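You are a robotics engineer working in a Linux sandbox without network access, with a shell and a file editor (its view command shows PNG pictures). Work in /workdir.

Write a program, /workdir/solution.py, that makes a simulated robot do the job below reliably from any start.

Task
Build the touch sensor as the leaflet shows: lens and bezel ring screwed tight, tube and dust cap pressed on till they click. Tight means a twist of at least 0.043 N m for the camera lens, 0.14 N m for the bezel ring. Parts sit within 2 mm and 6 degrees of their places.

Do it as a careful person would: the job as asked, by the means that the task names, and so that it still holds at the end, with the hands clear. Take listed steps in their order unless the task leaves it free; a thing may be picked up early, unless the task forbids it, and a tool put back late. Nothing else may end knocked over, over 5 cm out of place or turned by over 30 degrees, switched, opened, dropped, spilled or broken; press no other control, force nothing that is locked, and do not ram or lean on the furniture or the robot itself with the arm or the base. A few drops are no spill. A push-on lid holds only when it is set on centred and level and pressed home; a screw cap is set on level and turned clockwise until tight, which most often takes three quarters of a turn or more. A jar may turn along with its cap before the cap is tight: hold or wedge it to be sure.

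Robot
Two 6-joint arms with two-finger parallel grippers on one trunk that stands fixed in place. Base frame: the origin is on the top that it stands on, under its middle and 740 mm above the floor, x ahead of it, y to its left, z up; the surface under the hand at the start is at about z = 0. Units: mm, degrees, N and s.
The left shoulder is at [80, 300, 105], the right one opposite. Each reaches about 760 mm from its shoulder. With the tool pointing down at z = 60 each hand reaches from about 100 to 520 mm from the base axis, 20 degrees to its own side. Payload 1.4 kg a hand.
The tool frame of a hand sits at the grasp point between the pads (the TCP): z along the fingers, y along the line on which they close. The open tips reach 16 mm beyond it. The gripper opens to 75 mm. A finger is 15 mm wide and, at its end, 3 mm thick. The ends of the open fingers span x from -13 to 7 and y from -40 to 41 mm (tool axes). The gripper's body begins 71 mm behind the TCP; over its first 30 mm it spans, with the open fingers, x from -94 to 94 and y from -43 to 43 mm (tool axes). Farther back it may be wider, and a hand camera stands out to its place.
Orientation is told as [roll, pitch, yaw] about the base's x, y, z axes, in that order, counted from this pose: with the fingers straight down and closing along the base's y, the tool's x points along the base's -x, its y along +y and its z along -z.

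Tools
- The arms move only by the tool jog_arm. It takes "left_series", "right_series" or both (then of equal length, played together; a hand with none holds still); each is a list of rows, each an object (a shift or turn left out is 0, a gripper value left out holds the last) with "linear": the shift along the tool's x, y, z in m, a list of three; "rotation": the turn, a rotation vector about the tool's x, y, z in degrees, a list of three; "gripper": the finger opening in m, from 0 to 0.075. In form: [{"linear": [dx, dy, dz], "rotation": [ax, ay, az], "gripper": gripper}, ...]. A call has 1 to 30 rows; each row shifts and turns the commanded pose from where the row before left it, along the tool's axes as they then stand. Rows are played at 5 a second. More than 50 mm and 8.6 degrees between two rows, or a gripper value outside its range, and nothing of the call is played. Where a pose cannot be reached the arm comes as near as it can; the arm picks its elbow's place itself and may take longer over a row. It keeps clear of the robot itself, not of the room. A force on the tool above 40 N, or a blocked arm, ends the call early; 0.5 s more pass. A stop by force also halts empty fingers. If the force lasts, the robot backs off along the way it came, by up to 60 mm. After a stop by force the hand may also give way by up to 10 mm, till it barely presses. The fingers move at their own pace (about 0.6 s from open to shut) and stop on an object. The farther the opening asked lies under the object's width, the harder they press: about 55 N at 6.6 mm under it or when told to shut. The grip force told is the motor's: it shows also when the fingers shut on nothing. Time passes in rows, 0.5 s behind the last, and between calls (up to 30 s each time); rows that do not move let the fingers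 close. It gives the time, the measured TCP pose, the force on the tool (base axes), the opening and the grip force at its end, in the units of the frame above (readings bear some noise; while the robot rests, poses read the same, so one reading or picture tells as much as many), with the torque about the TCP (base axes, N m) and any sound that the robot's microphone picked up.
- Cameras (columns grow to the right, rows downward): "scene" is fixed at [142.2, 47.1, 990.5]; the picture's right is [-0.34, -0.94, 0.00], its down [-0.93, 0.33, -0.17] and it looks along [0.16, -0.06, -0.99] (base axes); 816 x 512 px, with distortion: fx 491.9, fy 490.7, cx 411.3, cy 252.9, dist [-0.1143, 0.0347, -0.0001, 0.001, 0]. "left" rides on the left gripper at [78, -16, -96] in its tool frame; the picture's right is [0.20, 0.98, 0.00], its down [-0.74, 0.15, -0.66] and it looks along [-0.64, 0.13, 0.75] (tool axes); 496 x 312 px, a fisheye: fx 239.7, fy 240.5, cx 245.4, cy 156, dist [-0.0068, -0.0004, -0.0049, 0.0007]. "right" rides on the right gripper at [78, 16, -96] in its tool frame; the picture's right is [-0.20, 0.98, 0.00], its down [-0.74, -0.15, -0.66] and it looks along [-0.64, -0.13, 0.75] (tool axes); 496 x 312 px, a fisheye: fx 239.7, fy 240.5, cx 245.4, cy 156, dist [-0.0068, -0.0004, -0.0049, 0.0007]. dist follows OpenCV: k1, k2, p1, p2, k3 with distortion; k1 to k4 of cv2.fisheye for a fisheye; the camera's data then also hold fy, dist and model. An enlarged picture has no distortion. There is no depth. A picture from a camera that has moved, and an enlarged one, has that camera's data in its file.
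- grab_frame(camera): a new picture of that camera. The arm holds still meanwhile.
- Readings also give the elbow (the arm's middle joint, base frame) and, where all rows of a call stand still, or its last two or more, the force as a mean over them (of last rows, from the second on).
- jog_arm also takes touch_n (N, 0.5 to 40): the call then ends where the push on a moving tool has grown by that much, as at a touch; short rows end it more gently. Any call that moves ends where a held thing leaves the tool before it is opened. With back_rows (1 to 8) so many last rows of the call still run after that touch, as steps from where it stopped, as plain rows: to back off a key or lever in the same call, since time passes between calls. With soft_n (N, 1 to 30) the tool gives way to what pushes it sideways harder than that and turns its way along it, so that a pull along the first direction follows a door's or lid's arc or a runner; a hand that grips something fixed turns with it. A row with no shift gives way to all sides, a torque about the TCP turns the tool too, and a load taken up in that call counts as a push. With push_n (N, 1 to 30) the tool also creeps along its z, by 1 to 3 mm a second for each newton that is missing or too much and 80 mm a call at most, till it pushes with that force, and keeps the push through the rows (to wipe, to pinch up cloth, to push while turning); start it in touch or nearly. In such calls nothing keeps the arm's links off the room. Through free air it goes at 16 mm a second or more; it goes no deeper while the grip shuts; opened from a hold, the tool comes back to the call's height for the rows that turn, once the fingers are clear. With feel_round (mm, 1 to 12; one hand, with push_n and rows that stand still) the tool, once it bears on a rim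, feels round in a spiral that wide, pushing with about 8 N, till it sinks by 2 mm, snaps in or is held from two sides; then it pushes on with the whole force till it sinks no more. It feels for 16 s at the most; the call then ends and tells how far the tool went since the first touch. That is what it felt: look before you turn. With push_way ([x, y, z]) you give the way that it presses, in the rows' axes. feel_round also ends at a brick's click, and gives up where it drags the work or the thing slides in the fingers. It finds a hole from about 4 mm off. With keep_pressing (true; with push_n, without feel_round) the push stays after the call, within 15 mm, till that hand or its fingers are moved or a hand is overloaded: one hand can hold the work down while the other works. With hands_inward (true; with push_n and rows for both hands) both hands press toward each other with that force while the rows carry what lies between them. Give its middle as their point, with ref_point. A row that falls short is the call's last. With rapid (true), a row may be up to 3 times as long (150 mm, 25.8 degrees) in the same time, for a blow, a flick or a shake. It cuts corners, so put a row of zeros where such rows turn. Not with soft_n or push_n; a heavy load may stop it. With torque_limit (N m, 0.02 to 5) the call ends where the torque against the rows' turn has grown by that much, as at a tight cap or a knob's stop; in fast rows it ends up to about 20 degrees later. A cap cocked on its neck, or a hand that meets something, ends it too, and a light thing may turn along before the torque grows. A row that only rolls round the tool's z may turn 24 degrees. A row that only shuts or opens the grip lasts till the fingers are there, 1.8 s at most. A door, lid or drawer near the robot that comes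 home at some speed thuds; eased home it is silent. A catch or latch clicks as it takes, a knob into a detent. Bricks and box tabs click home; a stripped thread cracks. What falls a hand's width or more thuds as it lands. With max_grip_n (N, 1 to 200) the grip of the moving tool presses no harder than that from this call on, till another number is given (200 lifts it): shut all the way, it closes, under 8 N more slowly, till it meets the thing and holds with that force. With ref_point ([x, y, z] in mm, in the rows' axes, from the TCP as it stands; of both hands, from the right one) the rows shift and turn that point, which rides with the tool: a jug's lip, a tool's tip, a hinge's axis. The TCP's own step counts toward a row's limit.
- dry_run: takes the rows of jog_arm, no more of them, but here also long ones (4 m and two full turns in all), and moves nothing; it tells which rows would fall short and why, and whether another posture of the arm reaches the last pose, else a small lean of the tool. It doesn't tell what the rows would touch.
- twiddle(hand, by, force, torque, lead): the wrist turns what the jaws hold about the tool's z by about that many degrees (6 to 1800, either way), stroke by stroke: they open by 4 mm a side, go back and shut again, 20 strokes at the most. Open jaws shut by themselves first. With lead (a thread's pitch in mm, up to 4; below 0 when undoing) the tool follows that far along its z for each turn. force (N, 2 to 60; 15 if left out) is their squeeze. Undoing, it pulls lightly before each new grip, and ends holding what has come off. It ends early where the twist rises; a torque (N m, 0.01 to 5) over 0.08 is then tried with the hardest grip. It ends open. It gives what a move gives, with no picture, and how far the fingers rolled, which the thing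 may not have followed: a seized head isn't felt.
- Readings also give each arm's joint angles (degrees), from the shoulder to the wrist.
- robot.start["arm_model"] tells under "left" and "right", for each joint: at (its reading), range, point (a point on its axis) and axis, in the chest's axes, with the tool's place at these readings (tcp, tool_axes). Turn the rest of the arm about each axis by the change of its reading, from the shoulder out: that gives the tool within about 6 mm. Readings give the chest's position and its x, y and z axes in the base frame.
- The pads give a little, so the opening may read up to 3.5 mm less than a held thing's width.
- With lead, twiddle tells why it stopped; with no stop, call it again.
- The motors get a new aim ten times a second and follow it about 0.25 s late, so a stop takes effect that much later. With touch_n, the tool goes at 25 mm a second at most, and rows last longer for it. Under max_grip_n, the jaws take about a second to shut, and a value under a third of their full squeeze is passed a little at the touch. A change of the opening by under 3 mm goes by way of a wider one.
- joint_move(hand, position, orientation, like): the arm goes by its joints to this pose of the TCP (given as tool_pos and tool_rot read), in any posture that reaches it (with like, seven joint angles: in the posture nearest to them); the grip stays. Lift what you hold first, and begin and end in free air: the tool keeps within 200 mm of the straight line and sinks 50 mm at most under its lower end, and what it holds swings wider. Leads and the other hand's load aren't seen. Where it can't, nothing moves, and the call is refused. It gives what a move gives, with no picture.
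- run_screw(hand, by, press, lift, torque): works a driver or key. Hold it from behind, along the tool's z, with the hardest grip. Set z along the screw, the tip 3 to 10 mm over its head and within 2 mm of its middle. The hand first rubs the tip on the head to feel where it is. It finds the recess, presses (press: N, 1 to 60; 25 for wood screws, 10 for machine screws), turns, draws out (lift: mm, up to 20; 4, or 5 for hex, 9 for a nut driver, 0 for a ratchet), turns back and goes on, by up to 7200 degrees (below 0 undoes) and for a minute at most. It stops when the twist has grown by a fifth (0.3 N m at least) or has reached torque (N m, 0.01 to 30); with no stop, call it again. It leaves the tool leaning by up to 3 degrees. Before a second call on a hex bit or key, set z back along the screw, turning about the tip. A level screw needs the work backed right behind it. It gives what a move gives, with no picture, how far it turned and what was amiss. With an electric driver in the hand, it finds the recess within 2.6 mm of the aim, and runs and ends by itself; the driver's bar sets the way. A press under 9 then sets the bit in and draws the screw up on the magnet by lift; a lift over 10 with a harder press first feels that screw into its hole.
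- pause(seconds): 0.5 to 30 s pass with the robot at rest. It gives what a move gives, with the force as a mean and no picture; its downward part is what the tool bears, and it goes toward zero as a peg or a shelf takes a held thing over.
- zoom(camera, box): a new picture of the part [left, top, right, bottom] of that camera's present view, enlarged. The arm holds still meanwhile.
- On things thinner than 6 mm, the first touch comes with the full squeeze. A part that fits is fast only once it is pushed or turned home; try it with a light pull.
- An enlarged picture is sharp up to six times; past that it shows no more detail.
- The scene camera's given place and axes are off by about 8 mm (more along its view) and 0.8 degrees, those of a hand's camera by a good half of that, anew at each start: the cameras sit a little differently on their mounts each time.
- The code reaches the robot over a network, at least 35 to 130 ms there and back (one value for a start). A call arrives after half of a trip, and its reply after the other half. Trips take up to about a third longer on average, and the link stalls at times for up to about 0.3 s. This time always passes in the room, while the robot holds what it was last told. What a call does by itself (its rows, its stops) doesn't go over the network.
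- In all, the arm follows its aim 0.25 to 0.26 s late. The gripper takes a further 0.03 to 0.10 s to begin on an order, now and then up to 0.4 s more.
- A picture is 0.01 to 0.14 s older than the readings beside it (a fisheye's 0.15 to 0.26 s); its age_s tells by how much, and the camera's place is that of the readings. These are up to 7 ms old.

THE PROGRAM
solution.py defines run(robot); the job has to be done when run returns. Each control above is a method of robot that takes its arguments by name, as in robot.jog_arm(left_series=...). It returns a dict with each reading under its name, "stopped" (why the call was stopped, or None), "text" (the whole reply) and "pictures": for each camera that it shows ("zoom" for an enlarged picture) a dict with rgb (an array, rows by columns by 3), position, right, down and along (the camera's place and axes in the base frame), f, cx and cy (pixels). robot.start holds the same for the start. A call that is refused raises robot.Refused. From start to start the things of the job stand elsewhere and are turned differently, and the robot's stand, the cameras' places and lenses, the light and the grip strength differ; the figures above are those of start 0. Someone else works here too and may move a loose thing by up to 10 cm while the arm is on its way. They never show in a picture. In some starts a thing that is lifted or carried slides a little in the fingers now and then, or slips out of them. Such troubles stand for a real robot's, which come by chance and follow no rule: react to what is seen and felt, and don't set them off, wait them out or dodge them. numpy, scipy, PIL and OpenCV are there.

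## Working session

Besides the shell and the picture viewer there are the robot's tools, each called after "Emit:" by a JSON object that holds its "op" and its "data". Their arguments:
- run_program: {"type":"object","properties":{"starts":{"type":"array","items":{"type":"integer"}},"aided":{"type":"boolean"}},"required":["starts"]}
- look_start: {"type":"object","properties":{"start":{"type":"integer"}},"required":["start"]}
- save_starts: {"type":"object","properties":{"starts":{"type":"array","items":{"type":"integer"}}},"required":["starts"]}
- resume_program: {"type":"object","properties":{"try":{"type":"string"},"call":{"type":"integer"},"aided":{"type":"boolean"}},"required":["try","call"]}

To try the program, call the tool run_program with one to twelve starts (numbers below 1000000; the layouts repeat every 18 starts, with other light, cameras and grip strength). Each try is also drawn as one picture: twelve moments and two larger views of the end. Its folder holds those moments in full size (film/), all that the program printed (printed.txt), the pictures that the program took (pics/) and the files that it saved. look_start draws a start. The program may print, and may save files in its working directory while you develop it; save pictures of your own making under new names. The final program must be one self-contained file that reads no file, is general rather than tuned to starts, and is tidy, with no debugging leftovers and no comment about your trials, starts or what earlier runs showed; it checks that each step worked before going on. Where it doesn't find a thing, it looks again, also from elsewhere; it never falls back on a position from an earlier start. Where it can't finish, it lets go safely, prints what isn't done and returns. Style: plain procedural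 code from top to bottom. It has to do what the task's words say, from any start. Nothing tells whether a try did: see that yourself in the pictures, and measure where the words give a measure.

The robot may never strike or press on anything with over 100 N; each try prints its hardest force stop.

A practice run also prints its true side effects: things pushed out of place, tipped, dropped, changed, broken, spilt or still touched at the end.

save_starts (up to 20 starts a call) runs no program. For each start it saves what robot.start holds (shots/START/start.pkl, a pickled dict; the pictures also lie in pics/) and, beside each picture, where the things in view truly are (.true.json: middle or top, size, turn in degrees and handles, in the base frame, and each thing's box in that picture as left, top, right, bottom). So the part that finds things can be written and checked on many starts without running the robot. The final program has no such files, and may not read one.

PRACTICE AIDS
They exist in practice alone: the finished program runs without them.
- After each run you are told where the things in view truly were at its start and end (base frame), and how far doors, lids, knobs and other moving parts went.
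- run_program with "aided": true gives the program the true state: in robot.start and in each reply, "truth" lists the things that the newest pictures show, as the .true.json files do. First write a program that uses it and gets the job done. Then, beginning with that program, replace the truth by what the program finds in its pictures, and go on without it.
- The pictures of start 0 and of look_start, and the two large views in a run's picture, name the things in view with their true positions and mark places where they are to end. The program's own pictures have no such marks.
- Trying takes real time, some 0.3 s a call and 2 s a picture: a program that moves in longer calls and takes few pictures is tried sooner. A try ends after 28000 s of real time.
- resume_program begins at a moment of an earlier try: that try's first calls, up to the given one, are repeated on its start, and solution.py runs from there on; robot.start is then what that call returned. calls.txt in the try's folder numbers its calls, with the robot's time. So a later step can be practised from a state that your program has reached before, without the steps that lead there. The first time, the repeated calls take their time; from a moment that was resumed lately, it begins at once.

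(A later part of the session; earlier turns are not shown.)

```bash
cd /workdir; cat src/i_build.py
```

```text
# ---------------------------------------------------------------- putting a part on

# Heights at which a part is lined up anew, before it goes down over something.
STOPS = dict(tube=(29,), bezel=(88,))
# How the aim is shifted, along and across the camera's view, from try to try.
SHIFTS = ((0, 0), (0, 0), (1.2, 0), (-1.2, 0), (0, 1.2), (0, -1.2))


def over_foot(arm, height, yaw, shift=(0, 0)):
    """The tool's pose that has the held part on the foot's axis, at this height and yaw."""
    return bot.places['foot'] @ upright((0, 0, height), yaw) @ frame((*shift, 0)) @ inverse(arm.held)


def held_place(arm):
    """Where the held part is in the foot's frame."""
    return (inverse(bot.places['foot']) @ tool_pose(arm) @ arm.held)[:3, 3]


def come_over_foot(arm):
    """Brings the held part over the foot. Gives the yaw at which it is to go on."""
    name = arm.holding
    for _ in range(4):
        search(['foot'])
        foot = bot.places['foot']
        yaws = [0] if name == 'board' else np.array([0, 30, -30, 60, -60, 90, -90]) - twist_at(arm, foot)
        for yaw in yaws:
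            above, seated = over_foot(arm, hover_height(name), yaw), over_foot(arm, SEAT[name], yaw)
            path = in_reach(arm, raised(above, -18), seated) and route(arm, above, [seated])
            if path:
                break
        else:
            raise Trouble(f'the {arm.hand} hand cannot put the {name} on')
        travel(arm, above, path)
        if locate(arm, 'foot') is None:
            del bot.places['foot']
        elif np.hypot(*held_place(arm)[:2]) < 15 and abs(gap_between(foot, bot.places['foot'])[5]) < 12:
            return yaw
    raise Trouble('the foot is not found under the hand')


def gauge(arm):
    """Measures the held part and the foot under it. Tells whether the foot is still there."""
    shape, foot = shape_of('foot'), bot.places['foot']
    close = measure_held(arm, [(shape, foot)])
    wide = view_of(arm, 'foot', foot, 5)
    found, agreement = fit([wide, close], shape, [levelled(foot)], 5, 5, 0.4, wide.screens + held_screen(arm, wide))
    if agreement > AGREES - 0.04:
        bot.places['foot'] = found
    trace('gauge', held_place(arm), gap_between(foot, found), agreement, keep=(wide, shape, found))
    return agreement > AGREES - 0.04


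def shoulder_way(arm):
    """How the held part moves with a degree of the shoulder alone."""
    tool, rates = true_chain(arm, joints(arm))
    return rates_at(rates, tool[:3, :3] @ arm.held[:3, 3])[:3, 1]


def line_up(arm, height, yaw, shift, slack):
    """Holds the part so that the shoulder alone will take it to the foot's axis at this height, 4 mm lower."""
    def goal():
        way = shoulder_way(arm)
        return frame(way / way[2] * 4) @ over_foot(arm, height, yaw, shift)

    regain_step(arm)
    glide(arm, raised(goal(), 2), pace=8)
    for round_ in range(3):
        if not gauge(arm):
            return False
        miss = np.hypot(*gap_between(tool_pose(arm) @ arm.held, goal() @ arm.held)[:2])
        if miss > 1.4 * slack or round_ == 0:
            settle(arm, goal(), arm.held[:3, 3], slack, vertical=1.3, angular=0.7, tries=10)
        if miss < 2.5 * slack and round_ > 0 or slack > 0.9:
            break
    return True


def sink(arm, height):
    """Lowers the part to a height, or till it bears. The other joints stay stuck, so the part cannot stray."""
    step = 1 / abs(shoulder_way(arm)[2])
    aim = joints(arm) + SAG
    aim[1] += FRICTION[1] + 1.5 * step
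    for _ in range(12):
        aim[1] += 1.5 * step
        follow(arm, [aim.copy()])
        if held_place(arm)[2] < height or (aim - SAG - joints(arm))[1] > FRICTION[1] + 4 * step:
            break
    trace('sunk', held_place(arm), _)


def press(arm, yaw, shift, force):
    """Presses the part down, rocking the wrist a little against friction. Gives the height that it comes to."""
    aim = bearing(arm, postures(arm, [over_foot(arm, held_place(arm)[2], yaw, shift)])[0], force)
    aim[1] += FRICTION[1]
    rocking = [aim + 0.9 * np.r_[0, 0, 0, along(angle)] for angle in range(0, 480, 60)]
    follow(arm, list(np.linspace(arm.aim, aim, 3)[1:]) + rocking + [aim])
    trace('pressed', force, held_place(arm), bot.reply[arm.hand + '_wrist_force'], bot.reply.get('heard'))
    return held_place(arm)[2]


def slide_home(arm, yaw, shift):
    """Lets a part in as far as it goes without force. Tells whether it went."""
    name = arm.holding
    rest = THREADS.get(name, SEAT[name])
    entered = ENTRY[name] - min(3, 0.55 * (ENTRY[name] - rest))
    sink(arm, entered - 0.5)
    for force in (2, 4, 7, 10):
        if entered < held_place(arm)[2] < (ENTRY[name] - 1.3 if force > 4 else np.inf):
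            press(arm, yaw, shift, force)
    if held_place(arm)[2] > ENTRY[name] - 2:
        return False
    if held_place(arm)[2] > rest + 3:
        glide(arm, over_foot(arm, rest, yaw), pace=3, rest=0)
    return any(press(arm, yaw, (0, 0), force) < rest + (2 if force < 7 else 3) for force in (2, 4, 7))


def snap_home(arm, yaw, shift):
    """Presses a part on till it clicks. Tells whether it did."""
    name, bot.sounds = arm.holding, ''
    sink(arm, ENTRY[name] - 3)
    for force in (3, 6, 10, 14, 18, 22, 26, 30):
        height = press(arm, yaw, shift, force)
        if 'snap' in bot.sounds or 'click' in bot.sounds:
            press(arm, yaw, (0, 0), force)
            return True
        if force >= 6 and height > ENTRY[name] + 2.5:
            break
    return False


def insert(arm):
    """Puts the held part in its place on the foot and lets go."""
    name, yaw = arm.holding, None
    for shift in SHIFTS:
        if yaw is None:
            yaw = come_over_foot(arm)
            if not all(line_up(arm, height - 4, yaw, (0, 0), 1.0) for height in STOPS.get(name, ())):
                yaw = None
                continue
        if not line_up(arm, ENTRY[name] - 0.5, yaw, shift, 0.45 if name == 'board' else 0.65):
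            yaw = None
        elif (snap_home if name in SNAPS else slide_home)(arm, yaw, shift):
            if name in SNAPS:
                relax(arm, 4)
            bot.seats[name], bot.turned = THREADS.get(name, SEAT[name]), 0
            let_go(arm)
            return
        else:
            relax(arm, 3)
            glide(arm, raised(tool_pose(arm), ENTRY[name] + 5 - held_place(arm)[2]), pace=4)
    raise Trouble(f'the {name} does not go on')


def turning_pose(arm, name, twist, rise=0):
    """The tool round a part on the build, along its axis."""
    foot = bot.places['foot']
    return foot @ upright((0, 0, SEAT[name] + TIPS[name] + 17.5 + rise), twist - twist_at(arm, foot)) @ frame(axes=DOWN)


def clear_of(name):
    """How far the fingers rise from their grip on a part to be clear of it."""
    return HEIGHT[name] - TIPS[name] + 14


def visit_foot(name):
    """Brings an empty hand over the part that is on the build. Gives its arm."""
    for _ in range(4):
        search(['foot'])
        foot = bot.places['foot']
        arm = min(bot.arms, key=lambda other: abs(apart(foot[:3, 3], other.base) - 270) + 30 * other.parked)
        set_fingers(arm, 75, squeeze=200)
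        goals = (turning_pose(arm, name, twist, clear_of(name) + 8) for twist in (0, 45, -45, 90, -90))
        travel(arm, next((goal for goal in goals if route(arm, goal)), turning_pose(arm, name, 0, clear_of(name))))
        if locate(arm, 'foot') is None:
            del bot.places['foot']
        elif apart(foot[:3, 3], bot.places['foot'][:3, 3]) < 15:
            return arm
    raise Trouble('the foot is not found under the hand')


def find_foot_under(arm):
    """Measures the whole build under the hand afresh."""
    view = view_of(arm, 'foot', bot.places['foot'], 12)
    pose = recognise(view, 'foot', levelled(bot.places['foot']), 12, 6, 0.7, 24, AGREES - 0.04)
    if pose is None:
        raise Trouble('the foot is no longer where it was seen')
    bot.places['foot'] = pose
    return view


def looks_seated(arm, name):
    """Whether the camera shows a part straight and at its height on the build."""
    find_foot_under(arm)
    foot, beneath = bot.places['foot'], {part: seat for part, seat in bot.seats.items() if part != name}
    seat = foot @ frame((0, 0, bot.seats[name]))
    view = view_of(arm, name, seat, 14)
    screens = view.screens + [(stack_shape(beneath), foot)]
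    pose, agreement = fit([view], SHAPES[name], [raised(seat, 2)], 4, 5, 3, screens)
    offset, eye = inverse(seat) @ pose, carry(inverse(seat), view.pose[:3, 3])
    # A single view tells the distance poorly, so the part may slide a little along the line of sight toward the axis.
    place = offset[:3, 3] - eye * np.clip(offset[:2, 3] @ eye[:2] / (eye[:2] @ eye[:2]), 0, 2 / np.linalg.norm(eye))
    trace('inspect', name, place, tilt_of(offset), agreement, keep=(view, SHAPES[name], pose))
    return agreement > AGREES and np.hypot(*place[:2]) < 2.5 and place[2] < 2.2 and tilt_of(offset) < 5


def inspect(arm, name):
    """Looks at a part that was let go on the build, in doubt from a second side. Tells whether it sits right."""
    if grip_width(arm) < 70:
        set_fingers(arm, 75)
    if looks_seated(arm, name):
        return True
    twist = stance(arm, tool_pose(arm))[3]
    roll_to(arm, name, twist - np.copysign(55, twist), clear_of(name) + 8)
    return looks_seated(arm, name)


# ---------------------------------------------------------------- screwing

# The twist that counts as tight (N m), the push while turning, and the squeeze, at which the pads slip before
# the thread can come to harm.
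TIGHT, PUSH, SQUEEZE = dict(lens=0.10, bezel=0.21), dict(lens=1, bezel=5), dict(lens=21, bezel=24)
THREAD_TURN = 1090      # about how far both threads turn till they are home


def roll_to(arm, name, twist, rise=0):
    """Swings the open hand round a part."""
    start = stance(arm, tool_pose(arm))[3]
    twists = start + (twist - start) * eased(int(abs(twist - start) / 5.2) + 3)
    follow(arm, with_lead(arm, postures(arm, [turning_pose(arm, name, side, rise) for side in twists])), rest=1)


def stroke_ends(arm, name):
    """The twists between which the hand can swing round a part."""
    for ends in ((105, -105), (60, -105), (105, -60), (60, -60), (20, -80), (80, -20), (30, -30)):
        twists = np.r_[np.linspace(stance(arm, tool_pose(arm))[3], ends[0], 10), np.linspace(ends[0], ends[1] - 8, 15)]
        poses = [turning_pose(arm, name, twist) for twist in twists]
        if in_reach(arm, *poses) and not rehearse(arm, postures(arm, poses)):
            return ends
    raise Trouble(f'there is no room to turn the {name}')


def turn_on(arm, name, angle):
    """Turns the gripped part clockwise from wherever the hand has yielded to. Gives the twist that it takes."""
    here, spin = tool_pose(arm), np.r_[0, 0, 0, -angle * bot.places['foot'][:3, 2]]
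    shares = np.linspace(0, 1, int(angle / 7) + 2)[1:]
    follow(arm, with_lead(arm, postures(arm, [nudged(here, spin * share) for share in shares]), PUSH[name]))
    bot.turned += angle
    bot.seats[name] = np.interp(bot.turned, (0, THREAD_TURN), (THREADS[name], SEAT[name]))
    trace('turn', stance(arm, tool_pose(arm))[3], bot.reply[arm.hand + '_torque'][2], grip_width(arm), gap_between(turning_pose(arm, name, stance(arm, tool_pose(arm))[3]), tool_pose(arm)), bot.reply[arm.hand + '_wrist_force'], bot.reply.get('heard', ''))
    return bot.reply[arm.hand + '_torque'][2]


def stroke(arm, name, angle):
    """Turns the gripped part by up to this angle, and no farther once the pads slide. Tells whether it got tight."""
    pieces = round(angle / 20)
    for _ in range(pieces):
        if turn_on(arm, name, angle / pieces) > TIGHT[name] and turn_on(arm, name, 8) > TIGHT[name]:
            return True
        here = tool_pose(arm)
        if apart(here[:3, 3], turning_pose(arm, name, stance(arm, here)[3])[:3, 3]) > 6:
            break
    return False


def screw(arm, name):
    """Turns a part clockwise, stroke by stroke, till it is tight."""
    regain_step(arm)
    first, last = stroke_ends(arm, name)
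    arm.anchors.append(None)
    for twist in (last, (first + last) / 2, first):
        roll_to(arm, name, twist, clear_of(name))
        take_note(arm, 'foot', find_foot_under(arm), bot.places['foot'])
    trace('errors', arm.errors)
    set_fingers(arm, opening_for(WIDTH[name]))
    glide(arm, turning_pose(arm, name, first), pace=10)
    tight = False
    for _ in range(int(1.6 * THREAD_TURN / (first - last))):
        find_foot_under(arm)
        settle(arm, turning_pose(arm, name, first), (0, 0, 12), 1.0, vertical=1.5, angular=0.7, tries=6)
        set_fingers(arm, 0, SQUEEZE[name])
        if not grips(arm, WIDTH[name]):
            raise Trouble(f'the fingers missed the {name}')
        tight = stroke(arm, name, first - last)
        relax(arm)
        set_fingers(arm, opening_for(WIDTH[name]), squeeze=200)
        if tight:
            break
        roll_to(arm, name, first)
    glide(arm, raised(tool_pose(arm), clear_of(name)), pace=10)
    if not tight:
        raise Trouble(f'the {name} does not get tight')
    bot.seats[name] = SEAT[name]
    if bot.turned < 0.85 * THREAD_TURN and not inspect(arm, name):
        raise Trouble(f'the {name} jams before it is home')
```

Emit:
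{"op": "run_program", "data": {"starts": [2005,2011,2012,2013,2014,2015,2016,2017,2018,2019,2020,2021], "aided": true}}

```text
start 2005: the program ran to its end; ended at 802 s after 2553 calls; force stops 0; side effects: sensor tube is still touched; picture: runs/027_start2005/film.png
truly, at the start (base frame, mm): sensor foot middle [228.0, 92.0, 15.0], turned 178.0 degrees; camera board middle [208.0, -312.0, 8.0], turned -152.0 degrees; light ring middle [235.0, -179.0, 7.0], turned -20.0 degrees; acrylic disc middle [328.0, 16.0, 7.0], turned -91.0 degrees; gel dome middle [65.0, 164.0, 11.0], turned -4.0 degrees; camera lens middle [94.0, 95.0, 10.0], turned -33.0 degrees; sensor tube middle [8.0, -99.0, 24.0], turned 69.0 degrees; bezel ring middle [-39.0, 198.0, 17.0], turned -19.0 degrees; dust cap middle [284.0, 196.0, 11.0], turned -131.0 degrees
truly, at the end (base frame, mm): sensor foot middle [228.0, 92.0, 15.0], turned 178.0 degrees; camera board middle [228.0, 92.0, 30.0], turned 177.0 degrees; light ring middle [235.0, -179.0, 7.0], turned -20.0 degrees; acrylic disc middle [328.0, 16.0, 7.0], turned -91.0 degrees; gel dome middle [65.0, 164.0, 11.0], turned -4.0 degrees; camera lens middle [228.0, 92.0, 41.0], turned -5.0 degrees; sensor tube middle [-52.0, -106.0, 52.0], turned 65.0 degrees; dust cap middle [284.0, 196.0, 11.0], turned -131.0 degrees; lens holder middle [145.0, -105.0, 6.0], turned 90.0 degrees; first sensor tote middle [-160.0, -360.0, 38.0], turned 90.0 degrees; leaflet middle [-201.0, 137.0, 133.0], turned 94.0 degrees
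131 not found: bezel
505 tube: the tube is no longer where it was seen
539 tube: the left hand cannot put the tube on
539 tube: the tube cannot be put down

start 2011: the program ran to its end; ended at 881 s after 727 calls; force stops 0; side effects: none; picture: runs/027_start2011/film.png
truly, at the start (base frame, mm): sensor foot middle [379.0, -6.0, 15.0], turned -36.0 degrees; camera board middle [330.0, 162.0, 8.0], turned -107.0 degrees; light ring middle [117.0, 128.0, 7.0], turned 119.0 degrees; acrylic disc middle [254.0, -279.0, 7.0], turned 69.0 degrees; gel dome middle [255.0, -32.0, 11.0], turned 12.0 degrees; camera lens middle [172.0, -192.0, 10.0], turned 108.0 degrees; sensor tube middle [400.0, 155.0, 24.0], turned 85.0 degrees; bezel ring middle [379.0, -175.0, 17.0], turned -48.0 degrees; dust cap middle [368.0, -285.0, 11.0], turned -48.0 degrees; first sensor tote middle [560.0, 360.0, 38.0], turned -90.0 degrees; lens holder middle [255.0, 105.0, 6.0], turned -90.0 degrees; leaflet middle [594.0, -27.0, 133.0], turned -95.0 degrees; second sensor tote middle [560.0, -560.0, 38.0], turned -90.0 degrees
truly, at the end (base frame, mm): sensor foot middle [160.0, 12.0, 15.0], turned -31.0 degrees; camera board middle [160.0, 12.0, 30.0], turned -32.0 degrees; sensor tube middle [160.0, 12.0, 36.0], turned 73.0 degrees; bezel ring middle [160.0, 12.0, 70.0], turned -66.0 degrees; dust cap middle [160.0, 12.0, 89.0], turned -2.0 degrees; second sensor tote middle [560.0, -560.0, 38.0], turned -90.0 degrees
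881 The touch sensor is built.

start 2012: the program ran to its end; ended at 874 s after 719 calls; force stops 0; side effects: none; picture: runs/027_start2012/film.png
truly, at the start (base frame, mm): sensor foot middle [420.0, 18.0, 15.0], turned -176.0 degrees; camera board middle [319.0, 11.0, 8.0], turned -111.0 degrees; light ring middle [272.0, 356.0, 7.0], turned 22.0 degrees; acrylic disc middle [132.0, -97.0, 7.0], turned 148.0 degrees; gel dome middle [297.0, -147.0, 11.0], turned -124.0 degrees; camera lens middle [261.0, 25.0, 10.0], turned 115.0 degrees; sensor tube middle [171.0, 52.0, 24.0], turned -113.0 degrees; bezel ring middle [204.0, -304.0, 17.0], turned 104.0 degrees; dust cap middle [319.0, -66.0, 11.0], turned -86.0 degrees; lens holder middle [255.0, 205.0, 6.0], turned -90.0 degrees; first sensor tote middle [560.0, 460.0, 38.0], turned -90.0 degrees; second sensor tote middle [560.0, -460.0, 38.0], turned -90.0 degrees; leaflet middle [633.0, 7.0, 133.0], turned -95.0 degrees
truly, at the end (base frame, mm): sensor foot middle [205.0, -39.0, 15.0], turned -146.0 degrees; camera board middle [205.0, -39.0, 30.0], turned -147.0 degrees; light ring middle [205.0, -39.0, 62.0], turned -58.0 degrees; sensor tube middle [205.0, -39.0, 36.0], turned -127.0 degrees; bezel ring middle [205.0, -39.0, 70.0], turned 162.0 degrees; dust cap middle [205.0, -39.0, 89.0], turned -67.0 degrees; lens holder middle [255.0, 205.0, 6.0], turned -90.0 degrees; second sensor tote middle [560.0, -460.0, 38.0], turned -90.0 degrees; first sensor tote middle [560.0, 460.0, 38.0], turned -90.0 degrees
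576 bezel: the bezel has slipped out
874 The touch sensor is built.

start 2013: the program ran to its end; ended at 843 s after 703 calls; force stops 0; side effects: none; picture: runs/027_start2013/film.png
truly, at the start (base frame, mm): sensor foot middle [306.0, -64.0, 15.0], turned -100.0 degrees; camera board middle [164.0, -125.0, 8.0], turned -96.0 degrees; light ring middle [443.0, -13.0, 7.0], turned -179.0 degrees; acrylic disc middle [356.0, 77.0, 7.0], turned 51.0 degrees; gel dome middle [309.0, -194.0, 11.0], turned 100.0 degrees; camera lens middle [228.0, 251.0, 10.0], turned 106.0 degrees; sensor tube middle [126.0, 25.0, 24.0], turned 72.0 degrees; bezel ring middle [409.0, -194.0, 17.0], turned -43.0 degrees; dust cap middle [203.0, -248.0, 11.0], turned 72.0 degrees; first sensor tote middle [560.0, 360.0, 38.0], turned -90.0 degrees; lens holder middle [255.0, 105.0, 6.0], turned -90.0 degrees; leaflet middle [651.0, -93.0, 133.0], turned -93.0 degrees; second sensor tote middle [560.0, -560.0, 38.0], turned -90.0 degrees
truly, at the end (base frame, mm): sensor foot middle [305.0, -64.0, 15.0], turned -103.0 degrees; light ring middle [305.0, -63.0, 62.0], turned -70.0 degrees; acrylic disc middle [305.0, -64.0, 71.0], turned 145.0 degrees; camera lens middle [305.0, -64.0, 41.0], turned 35.0 degrees; sensor tube middle [305.0, -64.0, 36.0], turned 31.0 degrees; bezel ring middle [305.0, -64.0, 70.0], turned 41.0 degrees; dust cap middle [305.0, -64.0, 89.0], turned 110.0 degrees; lens holder middle [255.0, 105.0, 6.0], turned -90.0 degrees
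843 The touch sensor is built.

start 2014: the program ran to its end; ended at 928 s after 1240 calls; force stops 0; side effects: none; picture: runs/027_start2014/film.png
truly, at the start (base frame, mm): sensor foot middle [268.0, 55.0, 15.0], turned 12.0 degrees; light ring middle [382.0, 351.0, 7.0], turned 50.0 degrees; acrylic disc middle [158.0, 112.0, 7.0], turned -51.0 degrees; gel dome middle [156.0, -36.0, 11.0], turned 86.0 degrees; camera lens middle [188.0, 329.0, 10.0], turned -112.0 degrees; sensor tube middle [293.0, 215.0, 24.0], turned 67.0 degrees; bezel ring middle [230.0, -74.0, 17.0], turned 176.0 degrees; dust cap middle [187.0, -194.0, 11.0], turned 137.0 degrees; lens holder middle [255.0, 305.0, 6.0], turned -90.0 degrees; second sensor tote middle [560.0, -360.0, 38.0], turned -90.0 degrees; leaflet middle [563.0, 128.0, 133.0], turned -94.0 degrees; first sensor tote middle [560.0, 560.0, 38.0], turned -90.0 degrees
truly, at the end (base frame, mm): sensor foot middle [268.0, 55.0, 15.0], turned 11.0 degrees; camera board middle [268.0, 55.0, 30.0], turned 11.0 degrees; light ring middle [268.0, 54.0, 62.0], turned 94.0 degrees; camera lens middle [268.0, 55.0, 41.0], turned 138.0 degrees; sensor tube middle [268.0, 55.0, 36.0], turned 36.0 degrees; bezel ring middle [268.0, 55.0, 70.0], turned -166.0 degrees; dust cap middle [268.0, 55.0, 89.0], turned 57.0 degrees; lens holder middle [255.0, 305.0, 6.0], turned -90.0 degrees; first sensor tote middle [560.0, 560.0, 38.0], turned -90.0 degrees
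76 board: a move fell short
928 The touch sensor is built.

start 2015: the program ran to its end; ended at 1044 s after 900 calls; force stops 0; side effects: none; picture: runs/027_start2015/film.png
truly, at the start (base frame, mm): sensor foot middle [236.0, -153.0, 15.0], turned -80.0 degrees; light ring middle [170.0, 224.0, 7.0], turned -169.0 degrees; acrylic disc middle [282.0, -307.0, 7.0], turned -57.0 degrees; gel dome middle [158.0, -425.0, 11.0], turned -168.0 degrees; camera lens middle [160.0, -2.0, 10.0], turned -153.0 degrees; sensor tube middle [23.0, -154.0, 24.0], turned -162.0 degrees; bezel ring middle [289.0, -457.0, 17.0], turned 50.0 degrees; dust cap middle [361.0, -73.0, 11.0], turned 42.0 degrees; first sensor tote middle [510.0, 310.0, 38.0], turned -90.0 degrees; leaflet middle [592.0, -233.0, 133.0], turned -89.0 degrees; lens holder middle [205.0, 55.0, 6.0], turned -90.0 degrees; second sensor tote middle [510.0, -610.0, 38.0], turned -90.0 degrees
truly, at the end (base frame, mm): sensor foot middle [238.0, -152.0, 15.0], turned -86.0 degrees; light ring middle [238.0, -152.0, 62.0], turned 80.0 degrees; sensor tube middle [238.0, -152.0, 36.0], turned 158.0 degrees; bezel ring middle [238.0, -152.0, 70.0], turned -176.0 degrees; dust cap middle [238.0, -152.0, 89.0], turned 44.0 degrees; second sensor tote middle [510.0, -610.0, 38.0], turned -90.0 degrees; first sensor tote middle [510.0, 310.0, 38.0], turned -90.0 degrees
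458 tube: a move fell short
1044 The touch sensor is built.

start 2016: the program ran to its end; ended at 1007 s after 852 calls; force stops 0; side effects: none; picture: runs/027_start2016/film.png
truly, at the start (base frame, mm): sensor foot middle [358.0, -3.0, 15.0], turned -7.0 degrees; camera board middle [309.0, 174.0, 8.0], turned -80.0 degrees; light ring middle [304.0, 269.0, 7.0], turned 170.0 degrees; acrylic disc middle [236.0, 30.0, 7.0], turned 119.0 degrees; gel dome middle [285.0, -178.0, 11.0], turned 111.0 degrees; camera lens middle [112.0, 124.0, 10.0], turned -34.0 degrees; sensor tube middle [372.0, 90.0, 24.0], turned 102.0 degrees; bezel ring middle [463.0, -118.0, 17.0], turned 176.0 degrees; dust cap middle [256.0, -365.0, 11.0], turned 76.0 degrees; lens holder middle [255.0, 205.0, 6.0], turned -90.0 degrees; first sensor tote middle [560.0, 460.0, 38.0], turned -90.0 degrees; second sensor tote middle [560.0, -460.0, 38.0], turned -90.0 degrees; leaflet middle [634.0, -14.0, 133.0], turned -85.0 degrees
truly, at the end (base frame, mm): sensor foot middle [174.0, -51.0, 15.0], turned 4.0 degrees; camera board middle [174.0, -51.0, 30.0], turned 4.0 degrees; light ring middle [174.0, -51.0, 62.0], turned 89.0 degrees; sensor tube middle [174.0, -51.0, 36.0], turned 61.0 degrees; bezel ring middle [174.0, -51.0, 70.0], turned -7.0 degrees; dust cap middle [174.0, -51.0, 89.0], turned 162.0 degrees; lens holder middle [255.0, 205.0, 6.0], turned -90.0 degrees; first sensor tote middle [560.0, 460.0, 38.0], turned -90.0 degrees; second sensor tote middle [563.0, -462.0, 38.0], turned -91.0 degrees
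609 bezel: the bezel has slipped out
644 bezel: the bezel has slipped out
1007 The touch sensor is built.

start 2017: the program ran to its end; ended at 957 s after 737 calls; force stops 0; side effects: none; picture: runs/027_start2017/film.png
truly, at the start (base frame, mm): sensor foot middle [164.0, -70.0, 15.0], turned -134.0 degrees; camera board middle [303.0, 352.0, 8.0], turned -121.0 degrees; light ring middle [309.0, 225.0, 7.0], turned -128.0 degrees; acrylic disc middle [306.0, -8.0, 7.0], turned -71.0 degrees; gel dome middle [250.0, -306.0, 11.0], turned 85.0 degrees; camera lens middle [305.0, 415.0, 10.0], turned -16.0 degrees; sensor tube middle [278.0, 120.0, 24.0], turned -171.0 degrees; bezel ring middle [393.0, 95.0, 17.0], turned -177.0 degrees; dust cap middle [313.0, -110.0, 11.0], turned 97.0 degrees; second sensor tote middle [510.0, -410.0, 38.0], turned -90.0 degrees; lens holder middle [205.0, 255.0, 6.0], turned -90.0 degrees; first sensor tote middle [510.0, 510.0, 38.0], turned -90.0 degrees; leaflet middle [571.0, 17.0, 133.0], turned -85.0 degrees
truly, at the end (base frame, mm): sensor foot middle [163.0, -70.0, 15.0], turned -134.0 degrees; camera board middle [163.0, -70.0, 30.0], turned -135.0 degrees; light ring middle [163.0, -71.0, 62.0], turned 174.0 degrees; acrylic disc middle [163.0, -70.0, 71.0], turned -52.0 degrees; camera lens middle [163.0, -70.0, 41.0], turned -180.0 degrees; sensor tube middle [163.0, -70.0, 36.0], turned 152.0 degrees; bezel ring middle [163.0, -70.0, 70.0], turned -97.0 degrees; dust cap middle [163.0, -70.0, 89.0], turned 123.0 degrees; lens holder middle [205.0, 255.0, 6.0], turned -90.0 degrees; first sensor tote middle [510.0, 510.0, 38.0], turned -90.0 degrees; second sensor tote middle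 [510.0, -410.0, 38.0], turned -90.0 degrees
957 The touch sensor is built.

start 2018: the program ran to its end; ended at 990 s after 688 calls; force stops 0; side effects: none; picture: runs/027_start2018/film.png
truly, at the start (base frame, mm): sensor foot middle [279.0, -73.0, 15.0], turned 133.0 degrees; camera board middle [355.0, 224.0, 8.0], turned 32.0 degrees; light ring middle [80.0, 119.0, 7.0], turned -59.0 degrees; acrylic disc middle [332.0, 125.0, 7.0], turned -43.0 degrees; gel dome middle [242.0, -243.0, 11.0], turned -15.0 degrees; camera lens middle [271.0, 155.0, 10.0], turned 154.0 degrees; sensor tube middle [152.0, -138.0, 24.0], turned 105.0 degrees; bezel ring middle [197.0, 68.0, 17.0], turned -1.0 degrees; dust cap middle [231.0, -431.0, 11.0], turned 1.0 degrees; first sensor tote middle [510.0, 410.0, 38.0], turned -90.0 degrees; lens holder middle [205.0, 155.0, 6.0], turned -90.0 degrees; second sensor tote middle [510.0, -510.0, 38.0], turned -90.0 degrees; leaflet middle [522.0, -32.0, 133.0], turned -91.0 degrees
truly, at the end (base frame, mm): sensor foot middle [279.0, -73.0, 15.0], turned 133.0 degrees; camera board middle [351.0, -37.0, 10.0], turned -171.0 degrees; light ring middle [80.0, 119.0, 7.0], turned -59.0 degrees; acrylic disc middle [332.0, 125.0, 7.0], turned -43.0 degrees; gel dome middle [242.0, -243.0, 11.0], turned -15.0 degrees; camera lens middle [353.0, -49.0, 10.0], turned -177.0 degrees; sensor tube middle [152.0, -138.0, 24.0], turned 105.0 degrees; bezel ring middle [197.0, 68.0, 17.0], turned -1.0 degrees; dust cap middle [231.0, -431.0, 11.0], turned 1.0 degrees; second sensor tote middle [510.0, -510.0, 38.0], turned -90.0 degrees; lens holder middle [205.0, 155.0, 6.0], turned -90.0 degrees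; first sensor tote middle [510.0, 410.0, 38.0], turned -90.0 degrees
386 lens: the fingers missed the lens
425 lens: the fingers missed the lens
465 lens: the fingers missed the lens
504 lens: the fingers missed the lens
543 lens: the fingers missed the lens
582 lens: the fingers missed the lens
621 lens: the fingers missed the lens
661 lens: the fingers missed the lens
700 lens: the fingers missed the lens
739 lens: the fingers missed the lens
778 lens: the fingers missed the lens
817 lens: the fingers missed the lens
856 lens: the fingers missed the lens
896 lens: the fingers missed the lens
935 lens: the fingers missed the lens
975 lens: the fingers missed the lens
990 Not done: lens, tube, ring, disc, dome, bezel, cap

start 2019: the program ran to its end; ended at 983 s after 816 calls; force stops 0; side effects: none; picture: runs/027_start2019/film.png
truly, at the start (base frame, mm): sensor foot middle [297.0, -57.0, 15.0], turned 21.0 degrees; camera board middle [425.0, -80.0, 8.0], turned 150.0 degrees; light ring middle [135.0, 193.0, 7.0], turned 51.0 degrees; acrylic disc middle [392.0, -200.0, 7.0], turned 100.0 degrees; gel dome middle [416.0, 5.0, 11.0], turned 56.0 degrees; camera lens middle [309.0, 305.0, 10.0], turned 172.0 degrees; sensor tube middle [169.0, 10.0, 24.0], turned 52.0 degrees; bezel ring middle [368.0, 111.0, 17.0], turned -21.0 degrees; dust cap middle [148.0, -188.0, 11.0], turned 41.0 degrees; lens holder middle [255.0, 205.0, 6.0], turned -90.0 degrees; first sensor tote middle [560.0, 460.0, 38.0], turned -90.0 degrees; second sensor tote middle [560.0, -460.0, 38.0], turned -90.0 degrees; leaflet middle [588.0, 17.0, 133.0], turned -87.0 degrees
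truly, at the end (base frame, mm): sensor foot middle [297.0, -56.0, 15.0], turned 18.0 degrees; camera board middle [297.0, -57.0, 30.0], turned 17.0 degrees; gel dome middle [297.0, -56.0, 83.0], turned -18.0 degrees; camera lens middle [297.0, -57.0, 41.0], turned 18.0 degrees; sensor tube middle [297.0, -56.0, 36.0], turned 24.0 degrees; bezel ring middle [297.0, -56.0, 70.0], turned -88.0 degrees; dust cap middle [297.0, -56.0, 89.0], turned 45.0 degrees; lens holder middle [255.0, 205.0, 6.0], turned -90.0 degrees; second sensor tote middle [560.0, -460.0, 38.0], turned -90.0 degrees; first sensor tote middle [560.0, 460.0, 38.0], turned -90.0 degrees
983 The touch sensor is built.

start 2020: the program ran to its end; ended at 903 s after 752 calls; force stops 0; side effects: none; picture: runs/027_start2020/film.png
truly, at the start (base frame, mm): sensor foot middle [137.0, 86.0, 15.0], turned -1.0 degrees; camera board middle [370.0, 286.0, 8.0], turned -138.0 degrees; light ring middle [216.0, 207.0, 7.0], turned -104.0 degrees; acrylic disc middle [136.0, -52.0, 7.0], turned -54.0 degrees; gel dome middle [252.0, -281.0, 11.0], turned -136.0 degrees; camera lens middle [221.0, 124.0, 10.0], turned 94.0 degrees; sensor tube middle [322.0, 194.0, 24.0], turned 30.0 degrees; bezel ring middle [281.0, -37.0, 17.0], turned -134.0 degrees; dust cap middle [338.0, -188.0, 11.0], turned 141.0 degrees; lens holder middle [255.0, 305.0, 6.0], turned -90.0 degrees; second sensor tote middle [560.0, -360.0, 38.0], turned -90.0 degrees; leaflet middle [612.0, 88.0, 133.0], turned -86.0 degrees; first sensor tote middle [560.0, 560.0, 38.0], turned -90.0 degrees
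truly, at the end (base frame, mm): sensor foot middle [137.0, 86.0, 15.0], turned -1.0 degrees; camera board middle [137.0, 86.0, 30.0], turned -2.0 degrees; sensor tube middle [137.0, 86.0, 36.0], turned -17.0 degrees; bezel ring middle [137.0, 86.0, 70.0], turned -141.0 degrees; dust cap middle [137.0, 86.0, 89.0], turned 136.0 degrees; lens holder middle [255.0, 305.0, 6.0], turned -90.0 degrees; first sensor tote middle [560.0, 560.0, 38.0], turned -90.0 degrees; grease tin middle [255.0, -945.0, 18.0], turned -80.0 degrees
903 The touch sensor is built.

start 2021: the program ran to its end; ended at 923 s after 745 calls; force stops 0; side effects: none; picture: runs/027_start2021/film.png
truly, at the start (base frame, mm): sensor foot middle [423.0, -143.0, 15.0], turned -8.0 degrees; camera board middle [201.0, 247.0, 8.0], turned 125.0 degrees; light ring middle [419.0, 41.0, 7.0], turned 89.0 degrees; acrylic disc middle [314.0, -307.0, 7.0], turned 48.0 degrees; gel dome middle [129.0, -6.0, 11.0], turned -73.0 degrees; camera lens middle [287.0, 23.0, 10.0], turned 87.0 degrees; sensor tube middle [221.0, 120.0, 24.0], turned 71.0 degrees; bezel ring middle [94.0, -110.0, 17.0], turned 99.0 degrees; dust cap middle [297.0, -172.0, 11.0], turned -8.0 degrees; lens holder middle [255.0, 205.0, 6.0], turned -90.0 degrees; first sensor tote middle [560.0, 460.0, 38.0], turned -90.0 degrees; second sensor tote middle [560.0, -460.0, 38.0], turned -90.0 degrees; leaflet middle [654.0, -36.0, 133.0], turned -92.0 degrees
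truly, at the end (base frame, mm): sensor foot middle [224.0, -49.0, 15.0], turned 23.0 degrees; light ring middle [224.0, -49.0, 62.0], turned 58.0 degrees; sensor tube middle [224.0, -49.0, 36.0], turned 58.0 degrees; bezel ring middle [224.0, -49.0, 70.0], turned 76.0 degrees; dust cap middle [224.0, -49.0, 89.0], turned 21.0 degrees; lens holder middle [255.0, 205.0, 6.0], turned -90.0 degrees; second sensor tote middle [560.0, -460.0, 38.0], turned -90.0 degrees; first sensor tote middle [560.0, 460.0, 38.0], turned -90.0 degrees
923 The touch sensor is built.
```

```bash
cd /workdir; cat ot.py; python ot.py 027_start2018 0 430 scene,candidate,sunk,NOTE | cut -c1-210 | head -130
```

```text
import sys,re
skip=sys.argv[4].split(',') if len(sys.argv)>4 else []
for l in open(f'runs/{sys.argv[1]}/out.txt'):
    l=re.sub(r'\[ ','[',re.sub(' +',' ',l));w=l.split()
    if len(w)>1 and w[0].isdigit() and int(sys.argv[2])<=int(w[0])<=int(sys.argv[3]) and w[1] not in skip: print(re.sub(r' F -?\d+,-?\d+','',l).strip()[:210])
4 mount [6.1 -3.1 -5.1] 0.72
6 mount [6.1 -3.1 -5.2] 0.74
7 mount [6.1 -3.1 -5.2] 0.76
11 mount [3.3 0.9 -3.3] 0.58
13 mount [3.3 0.9 -3.6] 0.62
14 mount [3.3 0.9 -3.7] 0.63
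24 recognise foot 12 [-6.4 5.6 3.3 0.3 0.4 -47.2] 0.58 #0
24 mark foot [-0.5 1.5]
24 recognise board 12 [-4.1 -1.7 3.9 -0. 0. 32.1] 0.68 #1
24 mark board [0.1 -0.5]
24 recognise lens 12 [1.7 1. -0.2 0. -0. -0. ] 0.74 #2
24 recognise tube 12 [1.7 -0.7 1.3 -0.2 -0.2 0. ] 0.42 #3
24 recognise ring 12 [-4.2 -2.3 7.2 0.1 -0. -0. ] 0.55 #4
24 recognise disc 12 [-1. -1.5 0.7 -0. 0. 0. ] 0.53 #5
24 recognise dome 12 [-0.5 -0.1 5.5 0. 0. -0. ] 0.68 #6
24 recognise bezel 12 [0.6 0.3 7.5 -0. 0.2 -0. ] 0.58 #7
24 recognise cap 12 [3.9 2.7 0.4 0. 0. 0. ] 0.26 #8
37 recognise cap 12 [3.9 2.7 0.5 0. 0. 0. ] 0.27 #9
95 recognise cap 14 [3.5 2.8 0.7 -0.9 0. 0. ] 0.66 #10
95 ===== board | 355,224 z0 y32 t0 y133
95 foot spot [282.9 -74.5] 2 [208. -44.] 3.54 84.00 | 355,224 z0 y32 t0 y133
102 grasp board left cost 13.18 twist -79.95 lean 0 margin 7 0 rows 34 | 355,224 z0 y32 t0 y133
112 recognise board 14 [0.9 -12.3 4.5 0.3 -0.2 -7.3] 0.30 #11 | 355,224 z0 y32 t0 y133
112 recognise board 14 [1. -1.5 0.5 -0.3 -2.1 -2.5] 0.57 #12 | 355,224 z0 y32 t0 y133
112 mark board [1.5 -0.5] | 355,224 z0 y32 t0 y133
116 recognise board 8 [-1.1 1.1 -0.9 -0.6 -0.2 -0. ] 0.52 #13 | 355,224 z0 y32 t0 y133
116 mark board [1.5 -0.5] | 355,224 z0 y32 t0 y133
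118 recognise board 5 [0.2 2.1 -0.2 -0.9 -0.3 0. ] 0.52 #14 | 355,224 z0 y32 t0 y133
118 mark board [1.5 -0.5] | 355,224 z0 y32 t0 y133
120 settled 1 [0.7 0.5 -1.4 -0.6 -0.5 -0.3] | 355,224 z0 y32 t0 y133
122 closed board 20.60 | 355,224 z0 y32 t0 y133
124 held board [-0.5 -0.4 0.7 -0.4 0.2 -0. ] 0.55 #15 | 356,224 z19 y32 t0 y133
124 set aside board [168. -20.] 2.07 | 356,224 z19 y32 t0 y133
134 put down board 1.97 tilt 0.00 twist -0.02 | 171,-15 z0 y55 t1 y133
138 foot spot [282.9 -74.5] 2 [272. -44.] 4.22 88.73 | 171,-15 z0 y55 t0 y133
147 grasp board right cost 2.51 twist -16.40 lean 0 margin 7 0 rows 29 | 171,-15 z0 y55 t0 y133
157 recognise board 14 [-3.8 5. 2.7 0.5 1.2 1.6] 0.68 #16 | 171,-15 z0 y55 t0 y133
157 mark board [0. -0.5] | 171,-15 z0 y55 t0 y133
160 recognise board 8 [-1.5 0.4 -0.2 -0.1 0.3 0.1] 0.66 #17 | 171,-15 z0 y55 t0 y133
160 mark board [0. -0.5] | 171,-15 z0 y55 t0 y133
162 recognise board 5 [-0.4 -0.5 -0.5 0.1 -0.1 0. ] 0.62 #18 | 171,-15 z0 y55 t0 y133
162 mark board [0. -0.5] | 171,-15 z0 y55 t0 y133
164 settled 2 [-1.4 0.5 -0.3 0.2 0.1 0.2] | 171,-15 z0 y55 t0 y133
166 closed board 15.60 | 171,-16 z0 y55 t0 y133
168 held board [2. -0.3 1.2 0.4 -0.7 0.1] 0.62 #19 | 171,-16 z20 y55 t0 y133
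175 recognise foot 14 [-5.9 4.1 -0.8 -0.1 -0.1 -0.2] 0.51 #20 | rel -3.5,-2.2 z47 y133 t2 y133
175 mark foot [0. -0.5] | rel -3.5,-2.2 z47 y133 t2 y133
178 held board [0. 0. -0. 0.1 -0.1 -0.1] 0.68 #21 | rel 0.8,-2.1 z37 y133 t2 y133
178 gauge [0.6 -1.4 36.8] [-0.4 0. -0.4 0.2 -0. 0.3] 0.50 #22 | rel 0.8,-2.1 z37 y133 t2 y133
180 settled 1 [-0.1 0. -1.4 -0. -0.4 0.4] | rel 0.0,-1.4 z35 y133 t2 y133
180 held board [0. 0.1 -0. 0.3 -0.2 -0.2] 0.69 #23 | rel 0.0,-1.4 z35 y133 t2 y133
180 gauge [0.6 -1.2 34.7] [0.2 -0.4 0.2 -0. 0. -0. ] 0.51 #24 | rel 0.0,-1.4 z35 y133 t2 y133
189 pressed 2 [0.2 0.2 21.5] [0.5, 0.7, 5.6] None | rel 0.0,0.0 z22 y133 t2 y133
194 recognise foot 12 [-0.4 -0.1 1. 0.7 0.3 -0.4] 0.57 #25 | rel 0.0,0.0 z22 y133 t0 y133
194 mark foot [1.5 -0.5] | rel 0.0,0.0 z22 y133 t0 y133
194 inspect board [0.8 0.1 -1.3] 0.66 0.64 #26 | rel 0.0,0.0 z22 y133 t0 y133
194 ===== lens | 271,155 z0 y154 t0 y133
194 foot spot [282. -74.8] 2 [204. -44.] 3.67 83.09 | 271,155 z0 y154 t0 y133
194 grasp lens right cost 8.58 twist -30.00 lean 12 margin 7 0 rows 25 | 271,155 z0 y154 t0 y133
203 recognise lens 14 [-1.4 -4.4 -3.6 -0. 0.2 0. ] 0.58 #27 | 271,155 z0 y154 t0 y133
206 recognise lens 8 [2.9 1.4 3.6 0.4 0.2 0. ] 0.46 #28 | 271,155 z0 y154 t0 y133
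208 recognise lens 5 [-1.4 -0.2 -0.8 0. 0.2 0. ] 0.42 #29 | 271,155 z0 y154 t0 y133
214 settled 5 [-0.8 0.1 -1.4 0.2 0.1 0.2] | 271,155 z0 y154 t0 y133
216 closed lens 18.60 | 273,154 z0 y155 t1 y133
218 held lens [1.7 -0.4 0.8 0.1 -1. -0. ] 0.60 #30 | 273,155 z26 y155 t1 y133
223 recognise foot 14 [2.8 1.6 -1.4 0.2 -0.2 0.8] 0.60 #31 | rel -0.8,3.5 z55 y165 t1 y133
223 mark foot [1.5 -0.5] | rel -0.8,3.5 z55 y165 t1 y133
226 held lens [-0.1 -0.2 0.1 -0.3 0.1 -0. ] 0.56 #32 | rel -1.4,-1.5 z46 y166 t1 y133
226 gauge [-1.3 -1.3 45.8] [-1.4 0.5 -0.4 0. -0. 0.3] 0.55 #33 | rel -1.4,-1.5 z46 y166 t1 y133
230 settled 3 [-1.3 0.9 -0.6 -0. -0.1 0.3] | rel -0.7,-0.7 z42 y166 t1 y133
230 held lens [-0.1 -0.1 0.2 -0.1 -0. -0. ] 0.57 #34 | rel -0.7,-0.7 z42 y166 t1 y133
230 gauge [-0.3 -0.6 41.8] [1.1 -0.5 0.4 0.1 0. -0.2] 0.55 #35 | rel -0.7,-0.7 z42 y166 t1 y133
237 pressed 2 [-0.2 0.5 33.8] [0.3, 0.4, 6.0] None | rel 0.0,0.0 z34 y166 t1 y133
242 recognise foot 12 [0.2 0.5 0.1 0.7 0. 0.1] 0.62 #36 | rel 0.0,0.0 z34 y166 t0 y133
242 mark foot [1.5 -0.5] | rel 0.0,0.0 z34 y166 t0 y133
242 inspect lens [-0. 0. -0.4] 0.34 0.56 #37 | rel 0.0,0.0 z34 y166 t0 y133
249 recognise foot 12 [-1.1 -3.3 -0.1 -0. 0.6 -0.2] 0.56 #38 | rel 0.0,0.0 z34 y166 t0 y133
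249 mark foot [1.5 -0.5] | rel 0.0,0.0 z34 y166 t0 y133
255 recognise foot 12 [-0.8 2.3 -0.4 0.6 0.2 0.4] 0.60 #39 | rel 0.0,0.0 z34 y166 t0 y133
255 mark foot [1.5 -0.5] | rel 0.0,0.0 z34 y166 t0 y133
260 recognise foot 12 [-0. 2.2 1.2 0.9 0.6 -0.1] 0.56 #40 | rel 0.0,0.0 z34 y166 t0 y133
260 mark foot [0.9 -0.5] | rel 0.0,0.0 z34 y166 t0 y133
260 errors [-0.1 0.4 0.6 -0.1 0.8 -0.7 1.3 0. -1. -0.2 -0.5 -0.1 0.2 0. 4.5 1. 0.6] | rel 0.0,0.0 z34 y166 t0 y133
264 recognise foot 12 [0.1 -1. -1.1 0.6 0.6 -0.2] 0.56 #41 | rel 0.0,0.0 z34 y166 t0 y133
264 mark foot [0. -0.5] | rel 0.0,0.0 z34 y166 t0 y133
266 settled 2 [0.4 -0.7 -0.5 0.3 0.2 -0.1] | rel 0.0,0.0 z34 y166 t0 y133
270 turn 85.88 0.04 18.70 [-0.1 0.2 0.1 -0.7 -0.1 -0.1] [-1.6, -2.4, 1.2] | rel 0.0,0.0 z34 y147 t1 y133
272 turn 66.47 0.03 18.70 [-0.4 0.1 0.1 -0.7 0.1 -0.1] [-0.6, -1.7, -0.2] | rel 0.0,0.0 z34 y128 t1 y133
273 turn 46.97 -0.01 18.70 [-0.3 0.1 0.2 -0.7 0.4 -0.1] [-1.4, -2.4, -0.5] | rel -0.7,-0.7 z34 y109 t1 y133
275 turn 26.76 0.02 18.70 [-0.5 -0. 0.1 -0.3 0.9 -0.1] [-0.9, -2.0, 0.6] | rel -0.7,-0.7 z34 y88 t1 y133
276 turn 7.25 0.02 18.70 [-0.6 -0.2 -0. -0.1 0.7 -0.1] [-3.1, -2.4, 0.4] | rel -0.7,-0.7 z34 y69 t1 y133
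277 turn -12.18 0.06 18.70 [0.3 0.1 0.4 0.1 0.7 -0.2] [1.1, 1.5, 1.9] | rel 0.0,0.0 z34 y49 t2 y133
279 turn -31.73 0.05 18.70 [0.2 0.2 0.2 0.3 0.8 -0.2] [1.8, 0.7, 2.4] | rel 0.0,0.0 z34 y30 t2 y133
280 turn -51.28 0.04 18.70 [-0.2 0.1 -0.1 0.5 0.6 -0.1] [1.7, 0.5, 1.7] | rel 0.0,0.0 z34 y10 t2 y133
282 turn -70.70 -0.03 18.70 [-0.3 0.1 -0.2 0.6 0.2 -0.1] [1.7, 1.5, 0.8] | rel 0.0,0.0 z34 y-9 t2 y133
283 turn -90.01 0.04 18.70 [-0. -0.1 -0.2 0.6 -0.2 -0.2] [1.6, 1.1, 2.2] | rel 0.0,0.0 z33 y-28 t2 y133
294 recognise foot 12 [-0.1 0.8 0.9 0.6 0.5 0.2] 0.56 #42 | rel 0.0,0.0 z34 y-29 t0 y133
294 mark foot [0. -0.5] | rel 0.0,0.0 z34 y-29 t0 y133
295 settled 0 [1. -0.4 -0.8 -0.3 -0.1 0.1] | rel 0.0,0.0 z34 y-29 t0 y133
299 turn 85.48 0.03 18.60 [-1.1 -0.4 0.5 0.1 0.1 -0. ] [-1.3, -1.4, -0.4] | rel 0.0,0.0 z34 y-48 t0 y133
300 turn 66.29 0.04 18.60 [-0.8 -0.9 0.7 -0.1 -0.1 -0.1] [-0.5, -1.3, -0.6] | rel 0.0,0.0 z34 y-68 t0 y133
302 turn 46.30 0.02 18.60 [-0.8 -1. 1. -0.2 -0.1 -0.2] [-1.3, -2.1, 0.5] | rel 0.0,0.0 z34 y-88 t0 y133
303 turn 26.91 0.05 18.60 [-0.8 -1. 0.8 -0.2 -0.2 -0.2] [-1.5, -3.0, 0.1] | rel 0.0,0.0 z34 y-107 t0 y133
305 turn 7.37 -0.03 18.60 [-1. -0.8 0.6 -0.2 -0.3 -0.1] [-1.7, -1.1, -0.2] | rel 0.0,0.0 z34 y-126 t0 y133
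306 turn -12.11 0.02 18.60 [-0.6 -0.7 0.9 -0.2 -0.4 -0.1] [0.2, 0.3, 0.0] | rel 0.0,0.0 z34 y-146 t0 y133
308 turn -31.55 0.05 18.60 [-0.2 -0.7 0.2 -0.1 -0.5 -0.2] [2.1, 1.1, 1.3] | rel 0.0,0.0 z33 y-166 t1 y133
309 turn -50.94 0.03 18.60 [-0. -0.6 0. -0.2 -0.6 -0.2] [2.3, 1.7, 0.5] | rel 0.0,0.0 z33 y175 t1 y133
310 turn -70.44 0.03 18.60 [0.2 -0.4 -0.2 -0.3 -0.8 -0.2] [1.0, 0.9, 0.1] | rel 0.0,0.0 z33 y156 t1 y133
312 turn -89.96 0.03 18.60 [0.2 -0.3 -0.2 -0.5 -0.8 -0.2] [2.2, 2.0, 0.7] | rel 0.0,0.0 z33 y136 t1 y133
323 recognise foot 12 [-0.1 0.1 -0. 0.6 0.4 0. ] 0.57 #43 | rel 0.0,0.0 z33 y135 t0 y133
323 mark foot [0. -0.5] | rel 0.0,0.0 z33 y135 t0 y133
326 settled 2 [0.9 0.4 -1.2 -0. -0. -0. ] | rel 0.0,0.0 z33 y135 t0 y133
329 turn 85.89 0.03 18.30 [-1.2 -0.9 2.1 0. 0.1 -0.1] [-1.1, -2.2, 0.3] | rel 0.0,0.0 z34 y116 t0 y133
331 turn 66.48 0.04 18.30 [-1.1 -0.7 2.1 -0. -0.1 -0.1] [-1.9, -2.0, 0.7] | rel 0.0,0.0 z34 y97 t0 y133
332 turn 47.14 0.01 18.30 [-1.2 -0.4 2.2 0.1 -0.3 -0. ] [-0.3, -2.5, -0.3] | rel 0.0,0.0 z34 y78 t1 y133
333 turn 27.73 0.03 18.30 [-1. -0.8 2. 0.2 -0.6 -0.1] [-1.1, -2.0, 0.0] | rel 0.0,0.0 z34 y58 t1 y133
335 turn 7.79 0.00 18.30 [-0.7 -1. 2.4 0.4 -0.9 -0.2] [-1.6, -1.3, 0.5] | rel 0.0,0.0 z34 y38 t1 y133
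336 turn -11.53 0.01 18.30 [-0.1 -1. 2.5 -0. -1.1 -0.3] [0.2, 0.6, 0.0] | rel 0.0,0.0 z34 y19 t1 y133
338 turn -31.60 0.03 18.30 [0.2 -0.9 1.6 -0.2 -1.4 -0.3] [1.3, 0.8, 0.9] | rel 0.0,0.0 z33 y-1 t1 y133
339 turn -50.80 0.05 18.30 [0.6 -0.6 1.2 -0.7 -1.4 -0.3] [2.5, 2.6, 0.0] | rel 0.0,0.0 z33 y-20 t1 y133
341 turn -70.13 0.05 18.30 [0.5 -0.4 1. -1. -1.4 -0.3] [2.3, 1.5, 0.3] | rel 0.0,0.0 z33 y-40 t1 y133
342 turn -89.41 0.02 18.30 [0.4 -0.6 1. -1.2 -1.3 -0.3] [1.3, 0.8, 0.7] | rel 0.0,0.0 z33 y-59 t1 y133
353 recognise foot 12 [0.1 -0.2 -0. 0.4 0.5 -0.1] 0.58 #44 | rel 0.0,0.0 z33 y-59 t0 y133
353 mark foot [0. -0.5] | rel 0.0,0.0 z33 y-59 t0 y133
356 settled 2 [1.7 0.8 -1.1 0.2 -0.2 -0.2] | rel 0.0,0.0 z33 y-59 t0 y133
360 turn 85.91 0.05 18.50 [-1.7 -1.3 2.3 -0.2 0.2 -0.1] [-0.6, -1.1, -0.4] | rel 0.7,0.7 z34 y-77 t2 y133
361 turn 66.66 0.03 18.50 [-1.8 -0.9 3.6 -0.2 0.3 0. ] [-1.7, -2.3, -1.8] | rel 0.7,0.7 z35 y-96 t2 y133
362 turn 47.28 0.01 18.50 [-2. -0.5 5.1 0. 0.2 0.1] [-1.9, -1.1, -0.3] | rel 0.7,0.7 z36 y-116 t2 y133
364 turn 27.92 0.03 18.50 [-1.6 -0.3 6.7 0. 0.1 0.1] [-2.0, -1.5, -1.5] | rel 0.7,0.7 z38 y-135 t2 y133
365 turn 7.70 0.02 18.50 [-3.6 -1.5 8.1 -0.1 0.5 0.2] [-2.4, -1.8, -0.9] | rel 0.6,3.6 z40 y-155 t2 y133
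```

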